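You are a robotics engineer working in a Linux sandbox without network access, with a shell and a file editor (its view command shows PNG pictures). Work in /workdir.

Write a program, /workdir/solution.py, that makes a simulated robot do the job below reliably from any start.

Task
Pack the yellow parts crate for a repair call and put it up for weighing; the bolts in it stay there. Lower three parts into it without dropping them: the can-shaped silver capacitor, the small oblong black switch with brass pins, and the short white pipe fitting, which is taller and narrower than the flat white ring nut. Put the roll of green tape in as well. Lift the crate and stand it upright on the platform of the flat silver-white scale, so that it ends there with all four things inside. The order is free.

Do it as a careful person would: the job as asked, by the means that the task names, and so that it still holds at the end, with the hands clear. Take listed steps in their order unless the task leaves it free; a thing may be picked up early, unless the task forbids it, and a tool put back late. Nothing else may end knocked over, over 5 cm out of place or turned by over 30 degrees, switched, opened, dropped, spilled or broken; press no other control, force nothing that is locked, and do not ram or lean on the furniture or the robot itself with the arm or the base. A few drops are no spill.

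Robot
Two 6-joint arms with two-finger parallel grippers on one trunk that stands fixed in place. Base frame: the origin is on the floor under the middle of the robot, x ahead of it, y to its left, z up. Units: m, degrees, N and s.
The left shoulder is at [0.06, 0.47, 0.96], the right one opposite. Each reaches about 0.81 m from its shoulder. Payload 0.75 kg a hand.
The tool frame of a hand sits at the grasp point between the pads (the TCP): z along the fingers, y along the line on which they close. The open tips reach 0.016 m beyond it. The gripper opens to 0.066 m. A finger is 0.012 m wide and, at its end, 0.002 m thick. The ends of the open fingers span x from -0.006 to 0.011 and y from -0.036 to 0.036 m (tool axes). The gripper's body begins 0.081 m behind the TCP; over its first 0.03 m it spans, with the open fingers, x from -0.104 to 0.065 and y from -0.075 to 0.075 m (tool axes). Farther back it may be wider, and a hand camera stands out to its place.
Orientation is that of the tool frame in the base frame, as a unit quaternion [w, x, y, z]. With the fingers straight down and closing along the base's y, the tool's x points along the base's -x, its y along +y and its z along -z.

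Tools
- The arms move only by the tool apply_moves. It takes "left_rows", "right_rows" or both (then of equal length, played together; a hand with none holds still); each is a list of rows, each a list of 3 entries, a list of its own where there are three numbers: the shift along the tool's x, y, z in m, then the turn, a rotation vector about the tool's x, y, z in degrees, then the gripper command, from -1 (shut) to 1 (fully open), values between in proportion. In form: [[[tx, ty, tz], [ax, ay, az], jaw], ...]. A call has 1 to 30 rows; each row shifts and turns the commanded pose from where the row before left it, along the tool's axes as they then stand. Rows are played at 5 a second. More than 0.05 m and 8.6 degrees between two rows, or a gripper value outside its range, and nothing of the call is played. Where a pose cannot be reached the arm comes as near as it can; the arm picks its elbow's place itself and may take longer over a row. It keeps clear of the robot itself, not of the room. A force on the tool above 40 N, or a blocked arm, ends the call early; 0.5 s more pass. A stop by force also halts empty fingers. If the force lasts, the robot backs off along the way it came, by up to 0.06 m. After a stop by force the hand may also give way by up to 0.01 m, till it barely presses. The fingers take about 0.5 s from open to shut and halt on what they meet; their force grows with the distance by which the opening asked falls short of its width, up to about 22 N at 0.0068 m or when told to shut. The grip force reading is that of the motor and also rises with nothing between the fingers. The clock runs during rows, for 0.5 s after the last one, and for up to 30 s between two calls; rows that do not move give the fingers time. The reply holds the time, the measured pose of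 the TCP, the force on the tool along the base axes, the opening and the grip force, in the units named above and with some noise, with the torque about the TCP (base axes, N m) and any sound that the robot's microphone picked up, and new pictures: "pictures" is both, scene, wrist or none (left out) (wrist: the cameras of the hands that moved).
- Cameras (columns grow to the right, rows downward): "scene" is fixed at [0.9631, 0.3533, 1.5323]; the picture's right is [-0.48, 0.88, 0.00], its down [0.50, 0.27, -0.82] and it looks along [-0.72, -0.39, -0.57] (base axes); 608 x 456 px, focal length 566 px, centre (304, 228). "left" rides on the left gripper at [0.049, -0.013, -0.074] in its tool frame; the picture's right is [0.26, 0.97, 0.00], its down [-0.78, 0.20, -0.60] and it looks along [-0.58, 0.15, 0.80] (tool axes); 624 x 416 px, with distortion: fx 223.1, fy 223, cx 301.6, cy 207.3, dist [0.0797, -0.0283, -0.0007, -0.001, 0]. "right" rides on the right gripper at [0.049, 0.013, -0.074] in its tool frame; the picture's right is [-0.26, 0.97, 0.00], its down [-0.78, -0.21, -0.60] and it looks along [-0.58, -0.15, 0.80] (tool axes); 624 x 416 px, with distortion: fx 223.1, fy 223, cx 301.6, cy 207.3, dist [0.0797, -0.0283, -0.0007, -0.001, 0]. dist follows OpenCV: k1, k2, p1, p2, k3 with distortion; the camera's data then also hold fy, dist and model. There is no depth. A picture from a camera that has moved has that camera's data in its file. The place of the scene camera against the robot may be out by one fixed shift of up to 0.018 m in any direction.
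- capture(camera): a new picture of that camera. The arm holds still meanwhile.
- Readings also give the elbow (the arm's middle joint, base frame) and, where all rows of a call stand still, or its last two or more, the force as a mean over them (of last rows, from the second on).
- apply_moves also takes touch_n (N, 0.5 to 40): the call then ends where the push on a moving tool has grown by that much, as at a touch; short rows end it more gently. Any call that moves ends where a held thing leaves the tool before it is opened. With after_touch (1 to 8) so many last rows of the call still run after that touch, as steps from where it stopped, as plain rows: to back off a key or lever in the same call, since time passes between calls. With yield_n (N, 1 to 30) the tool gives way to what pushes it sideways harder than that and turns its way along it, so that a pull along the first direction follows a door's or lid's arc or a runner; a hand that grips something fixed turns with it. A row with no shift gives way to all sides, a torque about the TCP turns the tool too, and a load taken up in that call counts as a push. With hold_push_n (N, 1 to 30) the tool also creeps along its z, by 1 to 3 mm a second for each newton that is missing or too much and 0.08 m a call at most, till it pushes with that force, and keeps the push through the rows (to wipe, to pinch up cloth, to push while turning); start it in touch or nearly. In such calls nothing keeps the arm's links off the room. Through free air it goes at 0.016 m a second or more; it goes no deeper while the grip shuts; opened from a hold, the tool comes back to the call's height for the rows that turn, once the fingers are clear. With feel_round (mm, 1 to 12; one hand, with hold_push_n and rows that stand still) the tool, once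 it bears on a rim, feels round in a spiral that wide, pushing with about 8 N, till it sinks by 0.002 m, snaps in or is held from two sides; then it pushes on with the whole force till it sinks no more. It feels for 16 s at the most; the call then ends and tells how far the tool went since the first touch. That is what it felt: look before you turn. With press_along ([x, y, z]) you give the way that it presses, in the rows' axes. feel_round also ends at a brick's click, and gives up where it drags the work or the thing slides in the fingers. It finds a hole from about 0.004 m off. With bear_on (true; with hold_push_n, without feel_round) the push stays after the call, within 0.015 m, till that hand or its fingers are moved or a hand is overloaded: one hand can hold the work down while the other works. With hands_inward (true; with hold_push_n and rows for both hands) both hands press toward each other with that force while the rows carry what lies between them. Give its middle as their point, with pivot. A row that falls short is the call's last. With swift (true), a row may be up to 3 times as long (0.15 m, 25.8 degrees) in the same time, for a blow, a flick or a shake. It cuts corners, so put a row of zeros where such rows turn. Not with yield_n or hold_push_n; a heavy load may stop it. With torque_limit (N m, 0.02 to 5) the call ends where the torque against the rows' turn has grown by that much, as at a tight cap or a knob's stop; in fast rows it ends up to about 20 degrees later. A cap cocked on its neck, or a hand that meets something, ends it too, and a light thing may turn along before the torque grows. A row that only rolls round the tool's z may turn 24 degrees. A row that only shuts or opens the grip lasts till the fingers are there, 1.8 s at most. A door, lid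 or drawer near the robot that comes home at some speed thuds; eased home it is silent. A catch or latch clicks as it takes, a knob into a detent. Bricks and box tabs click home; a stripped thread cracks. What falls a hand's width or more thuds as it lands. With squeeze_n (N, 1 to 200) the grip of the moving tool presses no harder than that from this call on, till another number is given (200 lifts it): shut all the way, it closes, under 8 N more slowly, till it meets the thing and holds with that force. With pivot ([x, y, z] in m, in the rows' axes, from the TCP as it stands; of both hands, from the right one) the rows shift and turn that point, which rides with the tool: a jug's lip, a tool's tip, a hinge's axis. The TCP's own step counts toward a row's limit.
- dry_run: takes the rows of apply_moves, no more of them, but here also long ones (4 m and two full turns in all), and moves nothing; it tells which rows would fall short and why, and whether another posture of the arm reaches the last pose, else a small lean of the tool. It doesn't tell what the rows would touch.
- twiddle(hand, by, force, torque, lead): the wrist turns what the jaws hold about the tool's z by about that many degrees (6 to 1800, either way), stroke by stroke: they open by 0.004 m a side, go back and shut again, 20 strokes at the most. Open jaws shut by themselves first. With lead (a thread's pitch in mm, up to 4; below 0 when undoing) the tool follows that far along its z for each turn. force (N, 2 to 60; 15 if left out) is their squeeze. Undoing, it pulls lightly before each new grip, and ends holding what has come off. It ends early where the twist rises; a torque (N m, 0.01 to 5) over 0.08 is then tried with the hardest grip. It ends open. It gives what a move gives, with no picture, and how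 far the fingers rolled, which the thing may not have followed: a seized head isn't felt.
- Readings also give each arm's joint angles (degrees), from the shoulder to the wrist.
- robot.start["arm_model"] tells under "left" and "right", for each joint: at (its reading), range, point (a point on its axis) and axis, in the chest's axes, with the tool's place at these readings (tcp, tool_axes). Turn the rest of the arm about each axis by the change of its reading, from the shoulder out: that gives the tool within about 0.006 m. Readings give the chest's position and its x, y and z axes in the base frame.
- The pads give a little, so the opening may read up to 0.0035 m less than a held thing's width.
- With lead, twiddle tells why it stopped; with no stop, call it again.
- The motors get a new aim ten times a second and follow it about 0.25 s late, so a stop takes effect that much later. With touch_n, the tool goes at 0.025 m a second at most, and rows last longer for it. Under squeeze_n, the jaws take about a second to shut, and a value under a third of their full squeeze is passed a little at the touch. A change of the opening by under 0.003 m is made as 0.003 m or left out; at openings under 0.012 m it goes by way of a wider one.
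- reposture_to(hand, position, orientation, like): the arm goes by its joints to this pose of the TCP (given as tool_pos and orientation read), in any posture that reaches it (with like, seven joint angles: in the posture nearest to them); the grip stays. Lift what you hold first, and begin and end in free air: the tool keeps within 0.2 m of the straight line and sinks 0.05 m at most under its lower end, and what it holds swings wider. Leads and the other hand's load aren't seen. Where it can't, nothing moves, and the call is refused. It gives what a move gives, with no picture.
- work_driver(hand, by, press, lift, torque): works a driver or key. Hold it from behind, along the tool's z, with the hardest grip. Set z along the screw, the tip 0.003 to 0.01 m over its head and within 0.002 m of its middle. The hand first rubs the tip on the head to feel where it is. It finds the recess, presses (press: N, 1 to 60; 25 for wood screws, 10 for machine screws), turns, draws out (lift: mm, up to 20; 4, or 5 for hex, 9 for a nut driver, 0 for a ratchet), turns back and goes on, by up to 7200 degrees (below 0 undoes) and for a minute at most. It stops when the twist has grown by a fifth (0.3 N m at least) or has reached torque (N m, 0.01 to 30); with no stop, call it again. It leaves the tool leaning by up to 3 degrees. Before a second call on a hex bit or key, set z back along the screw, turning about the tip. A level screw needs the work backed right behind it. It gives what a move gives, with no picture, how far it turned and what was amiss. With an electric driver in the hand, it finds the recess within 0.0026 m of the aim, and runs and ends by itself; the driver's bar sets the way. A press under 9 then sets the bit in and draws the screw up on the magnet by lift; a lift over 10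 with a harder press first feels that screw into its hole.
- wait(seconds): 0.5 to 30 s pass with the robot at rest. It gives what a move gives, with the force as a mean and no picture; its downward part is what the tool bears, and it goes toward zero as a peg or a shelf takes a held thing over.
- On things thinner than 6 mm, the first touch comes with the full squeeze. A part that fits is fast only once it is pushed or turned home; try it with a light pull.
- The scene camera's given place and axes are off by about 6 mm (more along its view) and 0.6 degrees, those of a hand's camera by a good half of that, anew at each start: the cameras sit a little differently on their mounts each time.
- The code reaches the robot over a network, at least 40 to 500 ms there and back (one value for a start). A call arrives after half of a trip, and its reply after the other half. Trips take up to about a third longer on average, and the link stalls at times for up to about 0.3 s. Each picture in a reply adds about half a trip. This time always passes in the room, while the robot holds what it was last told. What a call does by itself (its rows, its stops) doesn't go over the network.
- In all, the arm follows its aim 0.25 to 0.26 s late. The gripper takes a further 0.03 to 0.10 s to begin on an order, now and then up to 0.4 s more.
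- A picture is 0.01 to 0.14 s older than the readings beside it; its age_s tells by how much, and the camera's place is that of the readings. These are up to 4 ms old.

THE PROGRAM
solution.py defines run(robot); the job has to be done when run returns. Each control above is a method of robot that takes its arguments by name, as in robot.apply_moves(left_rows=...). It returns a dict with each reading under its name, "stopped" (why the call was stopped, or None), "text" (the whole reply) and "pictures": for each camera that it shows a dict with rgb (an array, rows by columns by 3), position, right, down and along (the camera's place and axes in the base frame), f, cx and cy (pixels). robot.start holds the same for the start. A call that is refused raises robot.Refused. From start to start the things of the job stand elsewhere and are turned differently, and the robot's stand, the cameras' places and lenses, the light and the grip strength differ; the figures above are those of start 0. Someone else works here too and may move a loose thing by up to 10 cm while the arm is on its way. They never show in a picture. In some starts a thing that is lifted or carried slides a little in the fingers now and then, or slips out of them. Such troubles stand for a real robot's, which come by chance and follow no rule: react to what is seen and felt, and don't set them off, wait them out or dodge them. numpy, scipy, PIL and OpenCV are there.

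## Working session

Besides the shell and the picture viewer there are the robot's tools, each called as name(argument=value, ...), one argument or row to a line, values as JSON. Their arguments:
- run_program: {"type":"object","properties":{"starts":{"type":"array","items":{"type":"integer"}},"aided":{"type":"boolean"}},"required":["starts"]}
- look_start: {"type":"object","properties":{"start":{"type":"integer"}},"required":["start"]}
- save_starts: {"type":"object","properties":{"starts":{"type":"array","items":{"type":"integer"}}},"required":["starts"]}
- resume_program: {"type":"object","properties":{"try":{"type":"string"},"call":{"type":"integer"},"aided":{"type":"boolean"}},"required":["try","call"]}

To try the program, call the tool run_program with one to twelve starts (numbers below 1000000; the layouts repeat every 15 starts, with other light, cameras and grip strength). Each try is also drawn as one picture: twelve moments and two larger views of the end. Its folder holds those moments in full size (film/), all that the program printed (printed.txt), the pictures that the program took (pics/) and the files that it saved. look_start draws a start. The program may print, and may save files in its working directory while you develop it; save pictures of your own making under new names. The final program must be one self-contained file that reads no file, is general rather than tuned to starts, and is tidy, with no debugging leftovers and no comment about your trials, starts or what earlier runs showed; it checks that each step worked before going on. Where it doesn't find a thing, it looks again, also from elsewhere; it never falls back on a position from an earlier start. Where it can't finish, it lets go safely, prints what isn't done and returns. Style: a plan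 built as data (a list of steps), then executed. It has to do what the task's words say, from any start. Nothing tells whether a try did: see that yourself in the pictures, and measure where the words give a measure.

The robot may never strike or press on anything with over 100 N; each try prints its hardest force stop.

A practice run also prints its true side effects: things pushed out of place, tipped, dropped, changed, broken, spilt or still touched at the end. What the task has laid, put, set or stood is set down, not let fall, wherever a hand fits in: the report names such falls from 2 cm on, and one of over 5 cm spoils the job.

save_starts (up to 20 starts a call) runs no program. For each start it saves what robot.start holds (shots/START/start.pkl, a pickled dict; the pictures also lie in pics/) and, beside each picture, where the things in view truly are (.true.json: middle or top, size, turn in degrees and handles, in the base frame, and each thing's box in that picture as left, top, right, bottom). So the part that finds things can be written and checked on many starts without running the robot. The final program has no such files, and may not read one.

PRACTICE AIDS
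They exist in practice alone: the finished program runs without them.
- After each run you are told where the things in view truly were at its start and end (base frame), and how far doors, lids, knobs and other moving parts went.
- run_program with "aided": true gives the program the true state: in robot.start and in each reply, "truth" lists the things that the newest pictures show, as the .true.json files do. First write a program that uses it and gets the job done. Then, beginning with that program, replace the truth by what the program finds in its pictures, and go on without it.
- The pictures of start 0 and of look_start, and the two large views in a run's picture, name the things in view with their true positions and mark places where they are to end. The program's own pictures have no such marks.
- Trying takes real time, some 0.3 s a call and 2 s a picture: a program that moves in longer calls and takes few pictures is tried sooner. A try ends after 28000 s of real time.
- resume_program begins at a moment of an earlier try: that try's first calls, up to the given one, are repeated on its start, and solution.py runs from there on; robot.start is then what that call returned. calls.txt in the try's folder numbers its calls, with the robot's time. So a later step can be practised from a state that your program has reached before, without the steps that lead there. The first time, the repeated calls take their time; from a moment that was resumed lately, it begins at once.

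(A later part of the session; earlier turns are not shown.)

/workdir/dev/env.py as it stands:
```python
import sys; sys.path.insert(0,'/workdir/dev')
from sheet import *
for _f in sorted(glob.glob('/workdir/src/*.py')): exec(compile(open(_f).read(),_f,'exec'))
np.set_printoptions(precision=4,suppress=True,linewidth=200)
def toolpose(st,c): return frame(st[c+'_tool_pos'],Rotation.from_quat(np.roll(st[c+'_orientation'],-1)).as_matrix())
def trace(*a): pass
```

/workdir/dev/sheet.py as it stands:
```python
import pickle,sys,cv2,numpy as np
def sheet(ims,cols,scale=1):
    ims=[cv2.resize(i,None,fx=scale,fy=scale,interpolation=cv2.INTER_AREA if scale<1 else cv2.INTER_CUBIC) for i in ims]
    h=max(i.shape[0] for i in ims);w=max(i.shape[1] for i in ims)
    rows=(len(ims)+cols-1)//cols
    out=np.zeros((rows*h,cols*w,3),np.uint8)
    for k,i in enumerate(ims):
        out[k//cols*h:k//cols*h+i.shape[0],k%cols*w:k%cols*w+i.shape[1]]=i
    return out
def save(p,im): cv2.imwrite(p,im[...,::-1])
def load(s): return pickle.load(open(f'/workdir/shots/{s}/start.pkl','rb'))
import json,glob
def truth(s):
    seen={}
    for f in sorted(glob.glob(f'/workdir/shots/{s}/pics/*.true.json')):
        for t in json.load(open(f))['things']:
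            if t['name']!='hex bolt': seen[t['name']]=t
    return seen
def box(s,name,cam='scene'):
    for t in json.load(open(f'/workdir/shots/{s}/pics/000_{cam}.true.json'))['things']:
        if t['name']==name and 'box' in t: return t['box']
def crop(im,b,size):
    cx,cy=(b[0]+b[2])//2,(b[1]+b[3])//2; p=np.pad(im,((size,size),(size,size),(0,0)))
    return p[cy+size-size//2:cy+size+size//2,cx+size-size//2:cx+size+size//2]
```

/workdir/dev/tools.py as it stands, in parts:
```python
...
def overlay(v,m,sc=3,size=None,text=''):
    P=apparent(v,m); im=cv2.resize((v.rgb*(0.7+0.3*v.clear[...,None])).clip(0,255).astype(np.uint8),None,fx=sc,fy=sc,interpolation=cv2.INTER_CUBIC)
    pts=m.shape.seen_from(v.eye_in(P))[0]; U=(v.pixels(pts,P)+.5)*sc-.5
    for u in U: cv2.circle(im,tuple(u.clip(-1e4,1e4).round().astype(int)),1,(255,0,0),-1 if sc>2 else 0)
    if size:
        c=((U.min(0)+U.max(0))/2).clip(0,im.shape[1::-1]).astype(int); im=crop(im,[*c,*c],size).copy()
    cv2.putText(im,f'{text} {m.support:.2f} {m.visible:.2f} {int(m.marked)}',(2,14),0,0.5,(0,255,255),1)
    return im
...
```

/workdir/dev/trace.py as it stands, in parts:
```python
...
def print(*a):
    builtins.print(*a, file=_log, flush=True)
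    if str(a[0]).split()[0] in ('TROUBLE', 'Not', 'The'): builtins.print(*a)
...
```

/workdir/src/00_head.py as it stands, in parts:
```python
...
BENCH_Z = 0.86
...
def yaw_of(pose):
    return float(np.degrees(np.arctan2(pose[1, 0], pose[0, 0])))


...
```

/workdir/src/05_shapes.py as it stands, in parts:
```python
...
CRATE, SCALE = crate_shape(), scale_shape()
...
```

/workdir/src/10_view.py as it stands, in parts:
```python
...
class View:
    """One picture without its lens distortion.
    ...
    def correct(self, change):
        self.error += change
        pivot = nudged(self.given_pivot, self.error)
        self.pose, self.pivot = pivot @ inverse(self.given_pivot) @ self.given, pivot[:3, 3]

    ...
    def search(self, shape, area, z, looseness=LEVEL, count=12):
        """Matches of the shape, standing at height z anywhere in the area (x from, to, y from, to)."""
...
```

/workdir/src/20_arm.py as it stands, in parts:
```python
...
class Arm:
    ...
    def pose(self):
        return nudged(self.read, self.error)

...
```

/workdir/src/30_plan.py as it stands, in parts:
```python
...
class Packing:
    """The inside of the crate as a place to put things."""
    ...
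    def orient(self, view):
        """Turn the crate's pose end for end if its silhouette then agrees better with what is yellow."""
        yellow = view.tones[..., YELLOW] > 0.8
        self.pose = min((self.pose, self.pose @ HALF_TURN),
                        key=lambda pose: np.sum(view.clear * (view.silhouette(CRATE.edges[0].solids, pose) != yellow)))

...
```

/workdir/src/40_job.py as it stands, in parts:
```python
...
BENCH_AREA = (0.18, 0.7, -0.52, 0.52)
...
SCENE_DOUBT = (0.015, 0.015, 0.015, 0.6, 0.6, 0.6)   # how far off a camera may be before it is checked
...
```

View /workdir/dev/b.png

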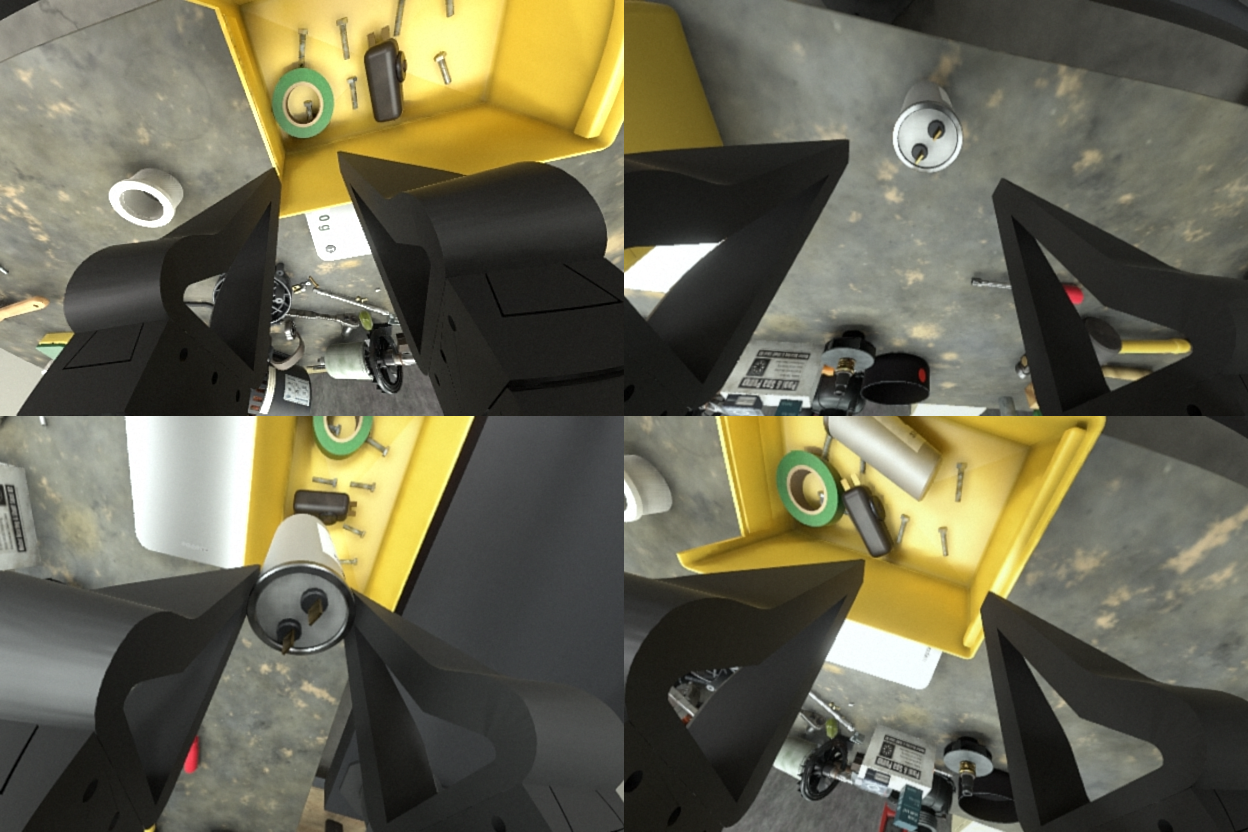

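run_program(
  starts=[5007,5008,5009,20310,20311,20312,77433,77434,77435,480021,480022,480023],
)

```text
start 5007: the program ran to its end; ended at 380 s after 150 calls; force stops 0; side effects: none; picture: runs/021_start5007/film.png
truly, at the start (base frame, m): run capacitor middle [0.35, 0.165, 0.909], turned 157.0 degrees; parts bin middle [0.37, -0.05, 0.922], turned 0.0 degrees; pressure switch middle [0.561, 0.139, 0.873], turned -90.0 degrees; union tailpiece middle [0.483, -0.393, 0.881], turned 65.0 degrees; insulating tape middle [0.334, -0.263, 0.869], turned -32.0 degrees; kitchen scale pan top [0.55, -0.032, 0.878], turned 0.0 degrees; hex bolt middle [0.343, -0.116, 0.869], turned -18.0 degrees; hex bolt middle [0.401, -0.122, 0.869], turned -4.0 degrees; hex bolt middle [0.346, -0.076, 0.869], turned 2.0 degrees; hex bolt middle [0.392, -0.073, 0.869], turned 2.0 degrees; hex bolt middle [0.341, -0.027, 0.869], turned -10.0 degrees; hex bolt middle [0.397, -0.034, 0.869], turned -5.0 degrees; hex bolt middle [0.34, 0.013, 0.869], turned 13.0 degrees; hex bolt middle [0.395, 0.015, 0.869], turned 24.0 degrees; long nut driver middle [0.548, 0.437, 0.871], turned -90.0 degrees; kitchen scale middle [0.55, -0.05, 0.869], turned 0.0 degrees
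truly, at the end (base frame, m): run capacitor middle [0.582, 0.002, 0.931], turned 155.0 degrees; parts bin middle [0.528, -0.031, 0.94], turned -11.0 degrees; pressure switch middle [0.524, -0.037, 0.9], turned -96.0 degrees; union tailpiece middle [0.497, -0.102, 0.916], turned 61.0 degrees; insulating tape middle [0.546, -0.102, 0.891], turned -77.0 degrees; pliers middle [0.428, -0.888, 0.868], turned -20.0 degrees; wire brush middle [0.6, -0.77, 0.88], turned -82.0 degrees
truly, parts that move: kitchen scale tare button slides from 0 (shut) to 2 (open) mm: -0 at the start, -0 to -0 on the way, -0 at the end; shaft seal box lid turns from 0 (shut) to 150 (open) degrees: -0 at the start, -0 to -0 on the way, -0 at the end; repair kit box lid turns from 0 (shut) to 150 (open) degrees: -0 at the start, -0 to -0 on the way, -0 at the end; bearing box lid turns from 0 (shut) to 150 (open) degrees: -0 at the start, -0 to -0 on the way, -0 at the end; upper puller jaw turns from -6 (shut) to 28 (open) degrees: 19.3 at the start, 19.3 to 19.3 on the way, 19.3 at the end; front puller jaw turns from -6 (shut) to 28 (open) degrees: -1.2 at the start, -1.2 to -1.2 on the way, -1.2 at the end; puller spindle slides from -60 (shut) to 2 (open) mm: 0 at the start, 0 to 0 on the way, 0 at the end
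find the crate: the cameras disagree about the crate
put the switch into the crate: the switch is not where it was
The packed crate stands on the scale.

start 5008: the program ran to its end; ended at 316 s after 133 calls; force stops 0; side effects: none; picture: runs/021_start5008/film.png
truly, at the start (base frame, m): run capacitor middle [0.478, 0.193, 0.909], turned 39.0 degrees; parts bin middle [0.364, -0.001, 0.922], turned 0.0 degrees; pressure switch middle [0.406, 0.309, 0.873], turned 151.0 degrees; union tailpiece middle [0.505, -0.163, 0.881], turned -179.0 degrees; insulating tape middle [0.348, -0.175, 0.869], turned 120.0 degrees; kitchen scale pan top [0.55, 0.018, 0.878], turned 0.0 degrees; hex bolt middle [0.337, -0.067, 0.869], turned -18.0 degrees; hex bolt middle [0.34, -0.027, 0.869], turned 3.0 degrees; hex bolt middle [0.396, -0.073, 0.869], turned -4.0 degrees; hex bolt middle [0.334, 0.061, 0.869], turned 13.0 degrees; hex bolt middle [0.386, -0.023, 0.869], turned 2.0 degrees; hex bolt middle [0.335, 0.022, 0.869], turned -10.0 degrees; hex bolt middle [0.39, 0.015, 0.869], turned -5.0 degrees; hex bolt middle [0.389, 0.064, 0.869], turned 24.0 degrees; kitchen scale middle [0.55, 0.0, 0.869], turned 0.0 degrees; kitchen scale tare button middle [0.605, -0.086, 0.879], slid to -0.0 (shut 0.0, open 0.002)
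truly, at the end (base frame, m): run capacitor middle [0.546, 0.109, 0.931], turned 97.0 degrees; parts bin middle [0.531, 0.023, 0.94], turned -11.0 degrees; pressure switch middle [0.561, 0.056, 0.898], turned 159.0 degrees; union tailpiece middle [0.526, -0.044, 0.917], turned 127.0 degrees; insulating tape middle [0.559, -0.019, 0.896], turned 64.0 degrees; kitchen scale pan top [0.55, 0.018, 0.878], turned 0.0 degrees; housing screw middle [0.515, -0.64, 0.864], turned -10.0 degrees; pliers middle [0.428, -0.838, 0.868], turned -20.0 degrees; wire brush middle [0.6, -0.72, 0.88], turned -82.0 degrees
truly, parts that move: kitchen scale tare button slides from 0 (shut) to 2 (open) mm: -0 at the start, -0 to -0 on the way, -0 at the end
put the switch into the crate: the switch is not where it was
The packed crate stands on the scale.

start 5009: the program ran to its end; ended at 289 s after 133 calls; force stops 0; side effects: none; picture: runs/021_start5009/film.png
truly, at the start (base frame, m): run capacitor middle [0.312, 0.302, 0.909], turned 123.0 degrees; parts bin middle [0.351, -0.021, 0.922], turned 166.0 degrees; pressure switch middle [0.41, 0.183, 0.873], turned 33.0 degrees; union tailpiece middle [0.456, -0.317, 0.881], turned 46.0 degrees; insulating tape middle [0.344, -0.24, 0.869], turned 154.0 degrees; kitchen scale pan top [0.55, 0.018, 0.878], turned 0.0 degrees; hex bolt middle [0.312, -0.078, 0.869], turned -170.0 degrees; hex bolt middle [0.337, 0.056, 0.869], turned 163.0 degrees; hex bolt middle [0.365, -0.089, 0.869], turned 179.0 degrees; hex bolt middle [0.321, -0.031, 0.869], turned 162.0 degrees; hex bolt middle [0.335, 0.006, 0.869], turned 168.0 degrees; hex bolt middle [0.373, -0.05, 0.869], turned 157.0 degrees;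 hex bolt middle [0.393, 0.036, 0.869], turned 149.0 degrees; hex bolt middle [0.38, -0.001, 0.869], turned 169.0 degrees; kitchen scale middle [0.55, 0.0, 0.869], turned 0.0 degrees
truly, at the end (base frame, m): run capacitor middle [0.541, 0.072, 0.931], turned 111.0 degrees; parts bin middle [0.53, 0.024, 0.94], turned 169.0 degrees; pressure switch middle [0.551, 0.023, 0.895], turned -7.0 degrees; union tailpiece middle [0.512, -0.045, 0.918], turned 29.0 degrees; insulating tape middle [0.55, -0.049, 0.891], turned -110.0 degrees; kitchen scale pan top [0.55, 0.018, 0.878], turned 0.0 degrees; housing screw middle [0.515, -0.64, 0.864], turned -10.0 degrees; long nut driver middle [0.548, 0.487, 0.871], turned -90.0 degrees; pliers middle [0.428, -0.838, 0.868], turned -20.0 degrees; steel parts dish middle [0.45, 0.84, 0.881], turned -90.0 degrees; wire brush middle [0.6, -0.72, 0.88], turned -82.0 degrees
truly, parts that move: kitchen scale tare button slides from 0 (shut) to 2 (open) mm: -0 at the start, -0 to -0 on the way, -0 at the end; upper puller jaw turns from -6 (shut) to 28 (open) degrees: 19.3 at the start, 19.3 to 19.3 on the way, 19.3 at the end; front puller jaw turns from -6 (shut) to 28 (open) degrees: -1.2 at the start, -1.2 to -1.2 on the way, -1.2 at the end; puller spindle slides from -60 (shut) to 2 (open) mm: 0 at the start, 0 to 0 on the way, 0 at the end
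The packed crate stands on the scale.

start 20310: the program ran to its end; ended at 280 s after 119 calls; force stops 0; side effects: none; picture: runs/021_start20310/film.png
truly, at the start (base frame, m): run capacitor middle [0.375, 0.168, 0.909], turned -57.0 degrees; parts bin middle [0.37, 0.0, 0.922], turned 0.0 degrees; pressure switch middle [0.427, 0.279, 0.873], turned -99.0 degrees; union tailpiece middle [0.411, -0.318, 0.881], turned 115.0 degrees; insulating tape middle [0.413, -0.18, 0.869], turned -8.0 degrees; kitchen scale pan top [0.55, 0.018, 0.878], turned 0.0 degrees; hex bolt middle [0.34, 0.063, 0.869], turned 13.0 degrees; hex bolt middle [0.343, -0.066, 0.869], turned -18.0 degrees; hex bolt middle [0.341, 0.023, 0.869], turned -10.0 degrees; hex bolt middle [0.346, -0.026, 0.869], turned 2.0 degrees; hex bolt middle [0.395, 0.065, 0.869], turned 24.0 degrees; hex bolt middle [0.401, -0.072, 0.869], turned -4.0 degrees; hex bolt middle [0.392, -0.023, 0.869], turned 2.0 degrees; hex bolt middle [0.397, 0.016, 0.869], turned -5.0 degrees; kitchen scale middle [0.55, 0.0, 0.869], turned 0.0 degrees; kitchen scale tare button middle [0.605, -0.086, 0.879], slid to -0.0 (shut 0.0, open 0.002)
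truly, at the end (base frame, m): run capacitor middle [0.546, 0.113, 0.931], turned 89.0 degrees; parts bin middle [0.529, 0.025, 0.94], turned -12.0 degrees; pressure switch middle [0.543, 0.034, 0.9], turned 176.0 degrees; union tailpiece middle [0.491, -0.038, 0.903], turned 114.0 degrees; insulating tape middle [0.556, -0.021, 0.895], turned -42.0 degrees; long nut driver middle [0.548, 0.487, 0.871], turned -90.0 degrees; pliers middle [0.428, -0.838, 0.868], turned -20.0 degrees; wire brush middle [0.6, -0.72, 0.88], turned -82.0 degrees
truly, parts that move: kitchen scale tare button slides from 0 (shut) to 2 (open) mm: -0 at the start, -0 to -0 on the way, -0 at the end
The packed crate stands on the scale.

start 20311: the program ran to its end; ended at 304 s after 126 calls; force stops 0; side effects: none; picture: runs/021_start20311/film.png
truly, at the start (base frame, m): run capacitor middle [0.415, 0.216, 0.909], turned -41.0 degrees; parts bin middle [0.352, -0.032, 0.922], turned -4.0 degrees; pressure switch middle [0.492, 0.162, 0.873], turned 111.0 degrees; union tailpiece middle [0.472, -0.382, 0.881], turned 125.0 degrees; insulating tape middle [0.337, -0.36, 0.869], turned -178.0 degrees; kitchen scale pan top [0.55, -0.032, 0.878], turned 0.0 degrees; hex bolt middle [0.32, -0.095, 0.869], turned -22.0 degrees; hex bolt middle [0.326, -0.056, 0.869], turned -2.0 degrees; hex bolt middle [0.378, -0.106, 0.869], turned -8.0 degrees; hex bolt middle [0.373, -0.056, 0.869], turned -2.0 degrees; hex bolt middle [0.325, -0.007, 0.869], turned -14.0 degrees; hex bolt middle [0.38, -0.018, 0.869], turned -9.0 degrees; hex bolt middle [0.327, 0.033, 0.869], turned 8.0 degrees; hex bolt middle [0.382, 0.031, 0.869], turned 20.0 degrees; long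 nut driver middle [0.548, 0.437, 0.871], turned -90.0 degrees; kitchen scale middle [0.55, -0.05, 0.869], turned 0.0 degrees
truly, at the end (base frame, m): run capacitor middle [0.533, 0.016, 0.931], turned -145.0 degrees; parts bin middle [0.53, -0.024, 0.94], turned -11.0 degrees; pressure switch middle [0.545, -0.025, 0.895], turned 172.0 degrees; union tailpiece middle [0.491, -0.085, 0.912], turned -160.0 degrees; insulating tape middle [0.549, -0.104, 0.891], turned -178.0 degrees; kitchen scale pan top [0.55, -0.032, 0.878], turned 0.0 degrees; long nut driver middle [0.548, 0.437, 0.871], turned -90.0 degrees; steel parts dish middle [0.45, 0.79, 0.881], turned -90.0 degrees; rubber mallet middle [0.65, 0.72, 0.889], turned -86.0 degrees; pliers middle [0.428, -0.888, 0.868], turned -20.0 degrees
truly, parts that move: kitchen scale tare button slides from 0 (shut) to 2 (open) mm: -0 at the start, -0 to -0 on the way, -0 at the end; upper puller jaw turns from -6 (shut) to 28 (open) degrees: 19.3 at the start, 19.3 to 19.3 on the way, 19.3 at the end; front puller jaw turns from -6 (shut) to 28 (open) degrees: -1.2 at the start, -1.2 to -1.2 on the way, -1.2 at the end; puller screw turns from -14400 (shut) to 480 (open) degrees: -0 at the start, -0 to -0 on the way, -0 at the end
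The packed crate stands on the scale.

start 20312: the program ran to its end; ended at 268 s after 129 calls; force stops 0; side effects: none; picture: runs/021_start20312/film.png
truly, at the start (base frame, m): run capacitor middle [0.379, 0.166, 0.909], turned 30.0 degrees; parts bin middle [0.354, -0.056, 0.922], turned -13.0 degrees; pressure switch middle [0.45, 0.254, 0.873], turned 36.0 degrees; union tailpiece middle [0.421, -0.388, 0.881], turned -52.0 degrees; insulating tape middle [0.37, -0.243, 0.869], turned 28.0 degrees; kitchen scale pan top [0.55, -0.032, 0.878], turned 0.0 degrees; hex bolt middle [0.313, -0.114, 0.869], turned -30.0 degrees; hex bolt middle [0.369, -0.133, 0.869], turned -17.0 degrees; hex bolt middle [0.325, -0.076, 0.869], turned -10.0 degrees; hex bolt middle [0.371, -0.083, 0.869], turned -11.0 degrees; hex bolt middle [0.331, -0.027, 0.869], turned -23.0 degrees; hex bolt middle [0.383, -0.046, 0.869], turned -18.0 degrees; hex bolt middle [0.339, 0.012, 0.869], turned 0.0 degrees; hex bolt middle [0.392, 0.002, 0.869], turned 11.0 degrees; long nut driver middle [0.548, 0.437, 0.871], turned -90.0 degrees; kitchen scale middle [0.55, -0.05, 0.869], turned 0.0 degrees
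truly, at the end (base frame, m): run capacitor middle [0.539, 0.019, 0.931], turned 28.0 degrees; parts bin middle [0.532, -0.025, 0.94], turned -12.0 degrees; pressure switch middle [0.553, -0.026, 0.899], turned 171.0 degrees; union tailpiece middle [0.524, -0.071, 0.914], turned -26.0 degrees; insulating tape middle [0.548, -0.106, 0.891], turned -25.0 degrees; long nut driver middle [0.548, 0.437, 0.871], turned -90.0 degrees; rubber mallet middle [0.65, 0.72, 0.889], turned -86.0 degrees; pliers middle [0.428, -0.887, 0.868], turned -20.0 degrees
truly, parts that move: kitchen scale tare button slides from 0 (shut) to 2 (open) mm: -0 at the start, -0 to -0 on the way, -0 at the end
The packed crate stands on the scale.

start 77433: the program ran to its end; ended at 314 s after 130 calls; force stops 0; side effects: none; picture: runs/021_start77433/film.png
truly, at the start (base frame, m): run capacitor middle [0.36, 0.114, 0.909], turned -131.0 degrees; parts bin middle [0.37, -0.05, 0.922], turned 0.0 degrees; pressure switch middle [0.477, 0.253, 0.873], turned 149.0 degrees; union tailpiece middle [0.511, -0.322, 0.881], turned -20.0 degrees; insulating tape middle [0.355, -0.351, 0.869], turned -2.0 degrees; kitchen scale pan top [0.55, -0.032, 0.878], turned 0.0 degrees; hex bolt middle [0.343, -0.115, 0.869], turned -18.0 degrees; hex bolt middle [0.34, 0.013, 0.869], turned 13.0 degrees; hex bolt middle [0.346, -0.076, 0.869], turned 2.0 degrees; hex bolt middle [0.341, -0.027, 0.869], turned -10.0 degrees; hex bolt middle [0.395, 0.015, 0.869], turned 24.0 degrees; hex bolt middle [0.402, -0.122, 0.869], turned -4.0 degrees; hex bolt middle [0.392, -0.072, 0.869], turned 2.0 degrees; hex bolt middle [0.397, -0.034, 0.869], turned -5.0 degrees;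 kitchen scale middle [0.55, -0.05, 0.869], turned 0.0 degrees
truly, at the end (base frame, m): run capacitor middle [0.51, 0.016, 0.906], turned -45.0 degrees; parts bin middle [0.53, -0.024, 0.94], turned -11.0 degrees; pressure switch middle [0.545, -0.029, 0.895], turned 163.0 degrees; union tailpiece middle [0.508, -0.066, 0.915], turned -10.0 degrees; insulating tape middle [0.537, -0.094, 0.895], turned 10.0 degrees; long nut driver middle [0.548, 0.437, 0.871], turned -90.0 degrees; steel parts dish middle [0.45, 0.79, 0.881], turned -90.0 degrees; rubber mallet middle [0.65, 0.72, 0.889], turned -86.0 degrees; pliers middle [0.428, -0.887, 0.868], turned -20.0 degrees
truly, parts that move: kitchen scale tare button slides from 0 (shut) to 2 (open) mm: -0 at the start, -0 to -0 on the way, -0 at the end; shaft seal box lid turns from 0 (shut) to 150 (open) degrees: -0 at the start, -0 to -0 on the way, -0 at the end; puller spindle slides from -60 (shut) to 2 (open) mm: 0 at the start, 0 to 0 on the way, 0 at the end; upper puller jaw turns from -6 (shut) to 28 (open) degrees: 19.3 at the start, 19.3 to 19.3 on the way, 19.3 at the end; front puller jaw turns from -6 (shut) to 28 (open) degrees: -1.2 at the start, -1.2 to -1.2 on the way, -1.2 at the end
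The packed crate stands on the scale.

start 77434: the program ran to its end; ended at 308 s after 131 calls; force stops 0; side effects: none; picture: runs/021_start77434/film.png
truly, at the start (base frame, m): run capacitor middle [0.278, 0.246, 0.909], turned 154.0 degrees; parts bin middle [0.32, -0.05, 0.922], turned 0.0 degrees; pressure switch middle [0.426, 0.161, 0.873], turned -151.0 degrees; union tailpiece middle [0.395, -0.343, 0.881], turned -66.0 degrees; insulating tape middle [0.292, -0.289, 0.869], turned -70.0 degrees; kitchen scale pan top [0.5, -0.032, 0.878], turned 0.0 degrees; hex bolt middle [0.293, -0.115, 0.869], turned -18.0 degrees; hex bolt middle [0.352, -0.122, 0.869], turned -4.0 degrees; hex bolt middle [0.296, -0.076, 0.869], turned 2.0 degrees; hex bolt middle [0.342, -0.072, 0.869], turned 2.0 degrees; long nut driver middle [0.498, 0.437, 0.871], turned -90.0 degrees; hex bolt middle [0.291, -0.027, 0.869], turned -10.0 degrees; hex bolt middle [0.347, -0.034, 0.869], turned -5.0 degrees; hex bolt middle [0.29, 0.013, 0.869], turned 13.0 degrees; hex bolt middle [0.345, 0.015, 0.869], turned 24.0 degrees; kitchen scale middle [0.5, -0.05, 0.869], turned 0.0 degrees
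truly, at the end (base frame, m): run capacitor middle [0.482, 0.02, 0.931], turned 52.0 degrees; parts bin middle [0.483, -0.02, 0.94], turned -11.0 degrees; pressure switch middle [0.499, -0.023, 0.898], turned 178.0 degrees; union tailpiece middle [0.477, -0.07, 0.915], turned -74.0 degrees; insulating tape middle [0.498, -0.102, 0.891], turned -69.0 degrees; long nut driver middle [0.498, 0.437, 0.871], turned -90.0 degrees; wire brush middle [0.55, -0.77, 0.88], turned -82.0 degrees; pliers middle [0.378, -0.887, 0.868], turned -20.0 degrees
truly, parts that move: kitchen scale tare button slides from 0 (shut) to 2 (open) mm: -0 at the start, -0 to -0 on the way, -0 at the end; upper puller jaw turns from -6 (shut) to 28 (open) degrees: 19.3 at the start, 19.3 to 19.3 on the way, 19.3 at the end; front puller jaw turns from -6 (shut) to 28 (open) degrees: -1.2 at the start, -1.2 to -1.2 on the way, -1.2 at the end; puller spindle slides from -60 (shut) to 2 (open) mm: 0 at the start, 0 to 0 on the way, 0 at the end; puller screw turns from -14400 (shut) to 480 (open) degrees: -0 at the start, -0 to -0 on the way, -0 at the end
put the fitting into the crate: the fingers missed the fitting
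The packed crate stands on the scale.

start 77435: the program ran to its end; ended at 324 s after 128 calls; force stops 0; side effects: none; picture: runs/021_start77435/film.png
truly, at the start (base frame, m): run capacitor middle [0.402, 0.085, 0.909], turned 65.0 degrees; parts bin middle [0.37, -0.1, 0.922], turned 0.0 degrees; pressure switch middle [0.534, 0.169, 0.873], turned 12.0 degrees; union tailpiece middle [0.427, -0.294, 0.881], turned -42.0 degrees; insulating tape middle [0.311, -0.398, 0.869], turned 48.0 degrees; kitchen scale pan top [0.55, -0.082, 0.878], turned 0.0 degrees; hex bolt middle [0.343, -0.166, 0.869], turned -18.0 degrees; hex bolt middle [0.346, -0.126, 0.869], turned 2.0 degrees; hex bolt middle [0.401, -0.172, 0.869], turned -4.0 degrees; hex bolt middle [0.392, -0.123, 0.869], turned 2.0 degrees; hex bolt middle [0.341, -0.077, 0.869], turned -10.0 degrees; hex bolt middle [0.397, -0.084, 0.869], turned -5.0 degrees; hex bolt middle [0.34, -0.037, 0.869], turned 13.0 degrees; hex bolt middle [0.395, -0.035, 0.869], turned 24.0 degrees; long nut driver middle [0.548, 0.387, 0.871], turned -90.0 degrees; kitchen scale middle [0.55, -0.1, 0.869], turned 0.0 degrees
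truly, at the end (base frame, m): run capacitor middle [0.548, -0.006, 0.931], turned 18.0 degrees; parts bin middle [0.551, -0.049, 0.94], turned 1.0 degrees; pressure switch middle [0.574, -0.09, 0.898], turned 10.0 degrees; union tailpiece middle [0.541, -0.066, 0.918], turned 32.0 degrees; insulating tape middle [0.591, -0.124, 0.905], turned 52.0 degrees; long nut driver middle [0.548, 0.387, 0.871], turned -90.0 degrees
truly, parts that move: kitchen scale tare button slides from 0 (shut) to 2 (open) mm: -0 at the start, -0 to -0 on the way, -0 at the end; shaft seal box lid turns from 0 (shut) to 150 (open) degrees: -0 at the start, -0 to -0 on the way, -0 at the end
The packed crate stands on the scale.

start 480021: the program ran to its end; ended at 264 s after 120 calls; force stops 0; side effects: none; picture: runs/021_start480021/film.png
truly, at the start (base frame, m): run capacitor middle [0.255, 0.208, 0.909], turned 31.0 degrees; parts bin middle [0.311, -0.046, 0.922], turned -172.0 degrees; pressure switch middle [0.373, 0.236, 0.873], turned 35.0 degrees; union tailpiece middle [0.454, -0.276, 0.881], turned -166.0 degrees; insulating tape middle [0.31, -0.271, 0.869], turned 75.0 degrees; kitchen scale pan top [0.5, -0.032, 0.878], turned 0.0 degrees; hex bolt middle [0.296, -0.114, 0.869], turned -148.0 degrees; hex bolt middle [0.287, -0.066, 0.869], turned -176.0 degrees; hex bolt middle [0.269, 0.02, 0.869], turned -175.0 degrees; hex bolt middle [0.35, -0.104, 0.869], turned -159.0 degrees; hex bolt middle [0.328, 0.023, 0.869], turned 171.0 degrees; hex bolt middle [0.343, -0.065, 0.869], turned 179.0 degrees; hex bolt middle [0.286, -0.027, 0.869], turned -170.0 degrees; hex bolt middle [0.331, -0.017, 0.869], turned -169.0 degrees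; kitchen scale middle [0.5, -0.05, 0.869], turned 0.0 degrees; kitchen scale tare button middle [0.555, -0.136, 0.879], slid to -0.0 (shut 0.0, open 0.002)
truly, at the end (base frame, m): run capacitor middle [0.53, 0.049, 0.931], turned 2.0 degrees; parts bin middle [0.478, -0.028, 0.94], turned 168.0 degrees; pressure switch middle [0.493, -0.005, 0.904], turned 173.0 degrees; union tailpiece middle [0.457, -0.099, 0.917], turned -127.0 degrees; insulating tape middle [0.497, -0.072, 0.899], turned 63.0 degrees; wire brush middle [0.55, -0.77, 0.88], turned -82.0 degrees; pliers middle [0.378, -0.888, 0.868], turned -20.0 degrees
truly, parts that move: kitchen scale tare button slides from 0 (shut) to 2 (open) mm: -0 at the start, -0 to -0 on the way, -0 at the end; upper puller jaw turns from -6 (shut) to 28 (open) degrees: 19.3 at the start, 19.3 to 19.3 on the way, 19.3 at the end; front puller jaw turns from -6 (shut) to 28 (open) degrees: -1.2 at the start, -1.2 to -1.2 on the way, -1.2 at the end; puller spindle slides from -60 (shut) to 2 (open) mm: 0 at the start, 0 to 0 on the way, 0 at the end
The packed crate stands on the scale.

start 480022: the program ran to its end; ended at 310 s after 131 calls; force stops 0; side effects: none; picture: runs/021_start480022/film.png
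truly, at the start (base frame, m): run capacitor middle [0.405, 0.273, 0.909], turned -108.0 degrees; parts bin middle [0.365, -0.061, 0.922], turned 0.0 degrees; pressure switch middle [0.516, 0.262, 0.873], turned 179.0 degrees; union tailpiece middle [0.514, -0.258, 0.881], turned 101.0 degrees; insulating tape middle [0.331, -0.365, 0.869], turned -13.0 degrees; kitchen scale pan top [0.55, -0.032, 0.878], turned 0.0 degrees; hex bolt middle [0.338, -0.126, 0.869], turned -18.0 degrees; hex bolt middle [0.396, -0.133, 0.869], turned -4.0 degrees; hex bolt middle [0.341, -0.087, 0.869], turned 2.0 degrees; hex bolt middle [0.387, -0.084, 0.869], turned 2.0 degrees; hex bolt middle [0.336, -0.038, 0.869], turned -10.0 degrees; hex bolt middle [0.392, -0.045, 0.869], turned -5.0 degrees; hex bolt middle [0.335, 0.002, 0.869], turned 12.0 degrees; hex bolt middle [0.39, 0.004, 0.869], turned 24.0 degrees; long nut driver middle [0.548, 0.437, 0.871], turned -90.0 degrees; kitchen scale middle [0.55, -0.05, 0.869], turned 0.0 degrees
truly, at the end (base frame, m): run capacitor middle [0.534, 0.021, 0.931], turned 142.0 degrees; parts bin middle [0.531, -0.024, 0.94], turned -12.0 degrees; pressure switch middle [0.531, -0.022, 0.895], turned 167.0 degrees; union tailpiece middle [0.513, -0.065, 0.913], turned 85.0 degrees; insulating tape middle [0.547, -0.1, 0.891], turned -25.0 degrees; long nut driver middle [0.548, 0.437, 0.871], turned -90.0 degrees; steel parts dish middle [0.45, 0.79, 0.881], turned -90.0 degrees; pliers middle [0.428, -0.887, 0.868], turned -20.0 degrees; rubber mallet middle [0.65, 0.72, 0.889], turned -86.0 degrees
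truly, parts that move: kitchen scale tare button slides from 0 (shut) to 2 (open) mm: -0 at the start, -0 to -0 on the way, -0 at the end; shaft seal box lid turns from 0 (shut) to 150 (open) degrees: -0 at the start, -0 to -0 on the way, -0 at the end; repair kit box lid turns from 0 (shut) to 150 (open) degrees: -0 at the start, -0 to -0 on the way, -0 at the end; upper puller jaw turns from -6 (shut) to 28 (open) degrees: 19.3 at the start, 19.3 to 19.3 on the way, 19.3 at the end
The packed crate stands on the scale.

start 480023: the program ran to its end; ended at 285 s after 132 calls; force stops 0; side effects: none; picture: runs/021_start480023/film.png
truly, at the start (base frame, m): run capacitor middle [0.307, 0.121, 0.909], turned 92.0 degrees; parts bin middle [0.37, -0.05, 0.922], turned 0.0 degrees; pressure switch middle [0.431, 0.191, 0.873], turned -60.0 degrees; union tailpiece middle [0.499, -0.305, 0.881], turned -10.0 degrees; insulating tape middle [0.362, -0.353, 0.869], turned 136.0 degrees; kitchen scale pan top [0.55, -0.032, 0.878], turned 0.0 degrees; hex bolt middle [0.343, -0.116, 0.869], turned -18.0 degrees; hex bolt middle [0.401, -0.122, 0.869], turned -4.0 degrees; hex bolt middle [0.346, -0.076, 0.869], turned 2.0 degrees; hex bolt middle [0.392, -0.073, 0.869], turned 2.0 degrees; hex bolt middle [0.341, -0.027, 0.869], turned -10.0 degrees; hex bolt middle [0.397, -0.034, 0.869], turned -5.0 degrees; hex bolt middle [0.34, 0.013, 0.869], turned 13.0 degrees; hex bolt middle [0.395, 0.015, 0.869], turned 24.0 degrees; long nut driver middle [0.548, 0.437, 0.871], turned -90.0 degrees; kitchen scale middle [0.55, -0.05, 0.869], turned 0.0 degrees
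truly, at the end (base frame, m): run capacitor middle [0.579, 0.013, 0.931], turned 138.0 degrees; parts bin middle [0.53, -0.02, 0.94], turned -11.0 degrees; pressure switch middle [0.549, -0.034, 0.895], turned -15.0 degrees; union tailpiece middle [0.486, -0.089, 0.916], turned -60.0 degrees; insulating tape middle [0.528, -0.099, 0.896], turned 121.0 degrees; kitchen scale pan top [0.55, -0.032, 0.878], turned 0.0 degrees; pliers middle [0.428, -0.888, 0.868], turned -20.0 degrees
truly, parts that move: kitchen scale tare button slides from 0 (shut) to 2 (open) mm: -0 at the start, -0 to -0 on the way, -0 at the end; upper puller jaw turns from -6 (shut) to 28 (open) degrees: 19.3 at the start, 19.3 to 19.3 on the way, 19.3 at the end
The packed crate stands on the scale.
```

```bash
cd /workdir; ls runs/021_start5007/pics | grep png | head -20 | tr '\n' ' '; head -24 runs/021_start5007/calls.txt; cat dev/build.sh; cat dev/tools.py | head -60; python3 - <<'E'
from PIL import Image
import glob
fs=sorted(glob.glob('runs/021_start5007/pics/*.png'))[3:11]
print(fs)
ims=[Image.open(f).convert('RGB').resize((468,330)) for f in fs]
cols=4
S=Image.new('RGB',(468*cols,330*2))
for i,m in enumerate(ims): S.paste(m,(468*(i%cols),330*(i//cols)))
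S.save('dev/b.png')
E
```

```text
000_left.png 000_right.png 000_scene.png 004_scene.png 007_left.png 012_right.png 015_scene.png 017_scene.png 018_scene.png 021_left.png 026_right.png 030_scene.png 031_scene.png 032_scene.png 035_left.png 040_left.png 046_scene.png 048_left.png 054_left.png 064_scene.png 1 1.6 s apply_moves
2 5.3 s apply_moves
3 5.7 s capture
4 18.1 s apply_moves
5 18.5 s capture
6 19.9 s apply_moves
7 25.0 s apply_moves
8 29.8 s apply_moves
9 30.1 s capture
10 35.1 s apply_moves
11 35.4 s capture
12 37.5 s wait
13 37.9 s capture
14 38.4 s capture
15 53.0 s apply_moves
16 53.3 s capture
17 54.9 s apply_moves
18 59.9 s apply_moves
19 64.7 s apply_moves
20 65.1 s capture
21 70.1 s apply_moves
22 70.4 s capture
23 71.0 s capture
24 78.6 s capture
cd /workdir; cat src/*.py dev/trace.py > solution.py; python3 -c "import ast;ast.parse(open('solution.py').read())"
from env import *
import time
TRUE={'tape':'insulating tape','fitting':'union tailpiece','capacitor':'run capacitor','switch':'pressure switch','crate':'parts bin','scale':'kitchen scale'}
def mkview(r,c,doubt=None,err=None):
    p=r['pictures'][c]; err=np.zeros(6) if err is None else err
    if c=='scene': return View(p,p['position'],err,doubt or [.0]*6)
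    T=toolpose(r,c); v=View(p,T[:3,3],err,doubt or [.003]*3+[1]*3); v.cover(fingers(r[c+'_finger_gap']),nudged(T,err),5); return v
def cpose(t): return standing(*t['centre'][:2],t['yaw'])
def apparent(v,m): return frame(v.pivot)@inverse(nudged(frame(v.pivot),m.correction))@m.pose
def overlay(v,m,sc=3,size=None,text=''):
    P=apparent(v,m); im=cv2.resize((v.rgb*(0.7+0.3*v.clear[...,None])).clip(0,255).astype(np.uint8),None,fx=sc,fy=sc,interpolation=cv2.INTER_CUBIC)
    pts=m.shape.seen_from(v.eye_in(P))[0]; U=(v.pixels(pts,P)+.5)*sc-.5
    for u in U: cv2.circle(im,tuple(u.clip(-1e4,1e4).round().astype(int)),1,(255,0,0),-1 if sc>2 else 0)
    if size:
        c=((U.min(0)+U.max(0))/2).clip(0,im.shape[1::-1]).astype(int); im=crop(im,[*c,*c],size).copy()
    cv2.putText(im,f'{text} {m.support:.2f} {m.visible:.2f} {int(m.marked)}',(2,14),0,0.5,(0,255,255),1)
    return im
def dump(run,n):
    d=pickle.load(open(glob.glob(f'/workdir/runs/{run}/v{n:03d}.pkl')[0],'rb')); im=cv2.imdecode(d['png'],-1)
    p=dict(rgb=im[...,:3],position=d['pose'][:3,3],right=d['pose'][:3,0],down=d['pose'][:3,1],along=d['pose'][:3,2],f=d['f'],cx=d['centre'][0]+.5,cy=d['centre'][1]+.5)
    v=View(p,d['pivot'],np.zeros(6),d['doubt']); v.clear=(im[...,3]>250).astype(np.float32); return v,d
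['runs/021_start5007/pics/004_scene.png', 'runs/021_start5007/pics/007_left.png', 'runs/021_start5007/pics/012_right.png', 'runs/021_start5007/pics/015_scene.png', 'runs/021_start5007/pics/017_scene.png', 'runs/021_start5007/pics/018_scene.png', 'runs/021_start5007/pics/021_left.png', 'runs/021_start5007/pics/026_right.png']
```

View /workdir/dev/b.png

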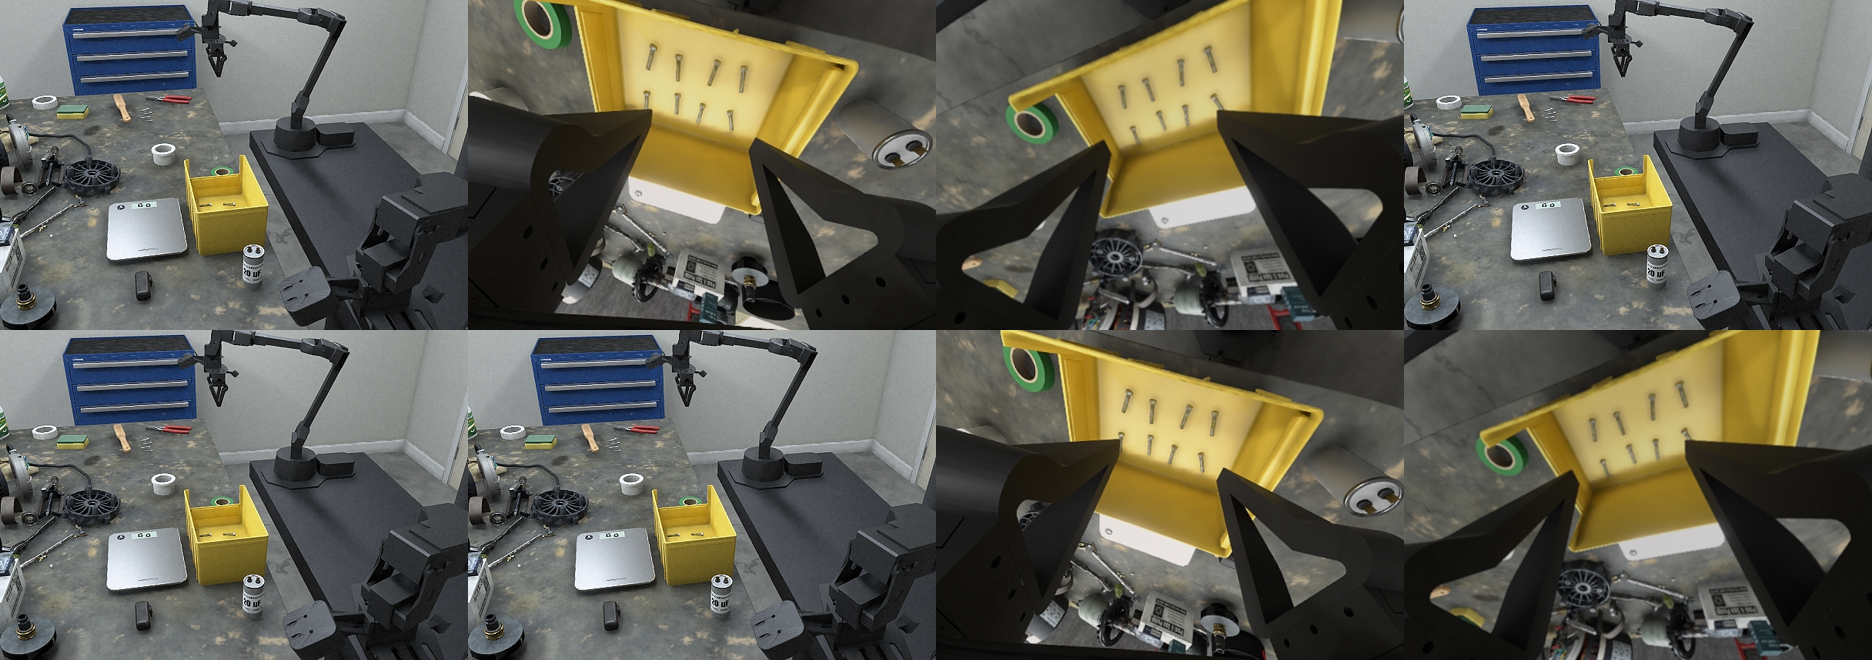

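```bash
cd /workdir/dev; export OPENBLAS_NUM_THREADS=1; cat env.py | head -30; cat ../runs/021_start5007/pics/004_scene.json | head -c 700; echo; cat > t5007.py <<'E'
from tools import *
import json
from PIL import Image
def pic(n):
    d=json.load(open(f'/workdir/runs/021_start5007/pics/{n}.json'))
    d['rgb']=np.array(Image.open(f'/workdir/runs/021_start5007/pics/{n}.png').convert('RGB'))
    return d
ims=[]
for n in ('004_scene','015_scene','018_scene'):
    p=pic(n)
    v=View(p,p['position'],np.zeros(6),SCENE_DOUBT)
    ms=v.search(CRATE,BENCH_AREA,BENCH_Z)
    ms=sorted(ms,key=lambda m:-m.quality)[:3]
    for m in ms: print(n,m.pose[:3,3].round(3),round(yaw_of(m.pose),1),round(m.support,2),round(m.visible,2),(np.array(m.correction)*[1e3,1e3,1e3,1,1,1]).round(1))
    m=ms[0]; ims.append(overlay(v,m,3,500,n))
    v.correct(m.correction); P=Packing(); P.pose=m.pose; P.orient(v); print('oriented',round(yaw_of(P.pose),1))
cv2.imwrite('a.png',np.hstack(ims)[...,::-1])
E
python3 t5007.py
```

```text
import sys; sys.path.insert(0,'/workdir/dev')
from sheet import *
for _f in sorted(glob.glob('/workdir/src/*.py')): exec(compile(open(_f).read(),_f,'exec'))
np.set_printoptions(precision=4,suppress=True,linewidth=200)
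def toolpose(st,c): return frame(st[c+'_tool_pos'],Rotation.from_quat(np.roll(st[c+'_orientation'],-1)).as_matrix())
def trace(*a): pass
{"position": [0.5283, 0.8295, 1.5522], "right": [-0.9803, 0.1978, 0.0], "down": [0.1006, 0.4989, -0.8608], "along": [-0.1702, -0.8438, -0.5089], "f": 626.4, "cx": 304.0, "cy": 228.0, "age_s": 0.091}
004_scene [ 0.373 -0.061  0.86 ] 0.2 0.9 1.0 [ 2.8  5.   6.3 -0.2  0.4  0. ]
004_scene [ 0.37  -0.066  0.86 ] -179.9 0.86 1.0 [ 1.9  2.8  4.6 -0.3  0.6  0. ]
004_scene [ 0.372 -0.062  0.86 ] -179.8 0.86 1.0 [ 3.5  5.9  4.8 -0.3  0.6  0.1]
oriented 0.2
015_scene [ 0.373 -0.061  0.86 ] 0.2 0.9 1.0 [ 2.7  5.   6.1 -0.2  0.4  0. ]
015_scene [ 0.37  -0.066  0.86 ] -179.9 0.86 1.0 [ 1.9  2.8  4.4 -0.4  0.6  0. ]
015_scene [ 0.372 -0.063  0.86 ] -179.8 0.86 1.0 [ 3.5  5.9  4.6 -0.3  0.6  0.1]
oriented 0.2
018_scene [ 0.373 -0.061  0.86 ] 0.2 0.9 1.0 [ 2.8  5.   6.7 -0.2  0.4  0. ]
018_scene [ 0.372 -0.062  0.86 ] -179.8 0.86 1.0 [ 3.5  5.9  5.1 -0.3  0.6  0.1]
018_scene [ 0.37  -0.066  0.86 ] -179.9 0.86 1.0 [ 1.9  2.8  4.8 -0.3  0.6  0. ]
oriented 0.2
```

```bash
cd /workdir; cp solution.py dev/final_021.py; rm -rf src_021; cp -r src src_021; sh dev/build.sh
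```

```text
(no output)
```

run_program(
  starts=[5007],
)

```text
start 5007: the program ran to its end; ended at 312 s after 129 calls; force stops 0; side effects: none; picture: runs/022_start5007/film.png
truly, at the start (base frame, m): run capacitor middle [0.35, 0.165, 0.909], turned 157.0 degrees; parts bin middle [0.37, -0.05, 0.922], turned 0.0 degrees; pressure switch middle [0.561, 0.139, 0.873], turned -90.0 degrees; union tailpiece middle [0.483, -0.393, 0.881], turned 65.0 degrees; insulating tape middle [0.334, -0.263, 0.869], turned -32.0 degrees; kitchen scale pan top [0.55, -0.032, 0.878], turned 0.0 degrees; hex bolt middle [0.343, -0.116, 0.869], turned -18.0 degrees; hex bolt middle [0.401, -0.122, 0.869], turned -4.0 degrees; hex bolt middle [0.346, -0.076, 0.869], turned 2.0 degrees; hex bolt middle [0.392, -0.073, 0.869], turned 2.0 degrees; hex bolt middle [0.341, -0.027, 0.869], turned -10.0 degrees; hex bolt middle [0.397, -0.034, 0.869], turned -5.0 degrees; hex bolt middle [0.34, 0.013, 0.869], turned 13.0 degrees; hex bolt middle [0.395, 0.015, 0.869], turned 24.0 degrees; long nut driver middle [0.548, 0.437, 0.871], turned -90.0 degrees; kitchen scale middle [0.55, -0.05, 0.869], turned 0.0 degrees
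truly, at the end (base frame, m): run capacitor middle [0.532, 0.014, 0.931], turned 50.0 degrees; parts bin middle [0.529, -0.027, 0.94], turned -10.0 degrees; pressure switch middle [0.517, -0.029, 0.895], turned 167.0 degrees; union tailpiece middle [0.515, -0.094, 0.918], turned 43.0 degrees; insulating tape middle [0.547, -0.107, 0.891], turned -81.0 degrees; pliers middle [0.428, -0.888, 0.868], turned -20.0 degrees
truly, parts that move: kitchen scale tare button slides from 0 (shut) to 2 (open) mm: -0 at the start, -0 to -0 on the way, -0 at the end; shaft seal box lid turns from 0 (shut) to 150 (open) degrees: -0 at the start, -0 to -0 on the way, -0 at the end; repair kit box lid turns from 0 (shut) to 150 (open) degrees: -0 at the start, -0 to -0 on the way, -0 at the end; bearing box lid turns from 0 (shut) to 150 (open) degrees: -0 at the start, -0 to -0 on the way, -0 at the end; upper puller jaw turns from -6 (shut) to 28 (open) degrees: 19.3 at the start, 19.3 to 19.3 on the way, 19.3 at the end; front puller jaw turns from -6 (shut) to 28 (open) degrees: -1.2 at the start, -1.2 to -1.2 on the way, -1.2 at the end; puller spindle slides from -60 (shut) to 2 (open) mm: 0 at the start, 0 to 0 on the way, 0 at the end; puller screw turns from -14400 (shut) to 480 (open) degrees: -0 at the start, -0 to -0 on the way, -0 at the end
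The packed crate stands on the scale.
```

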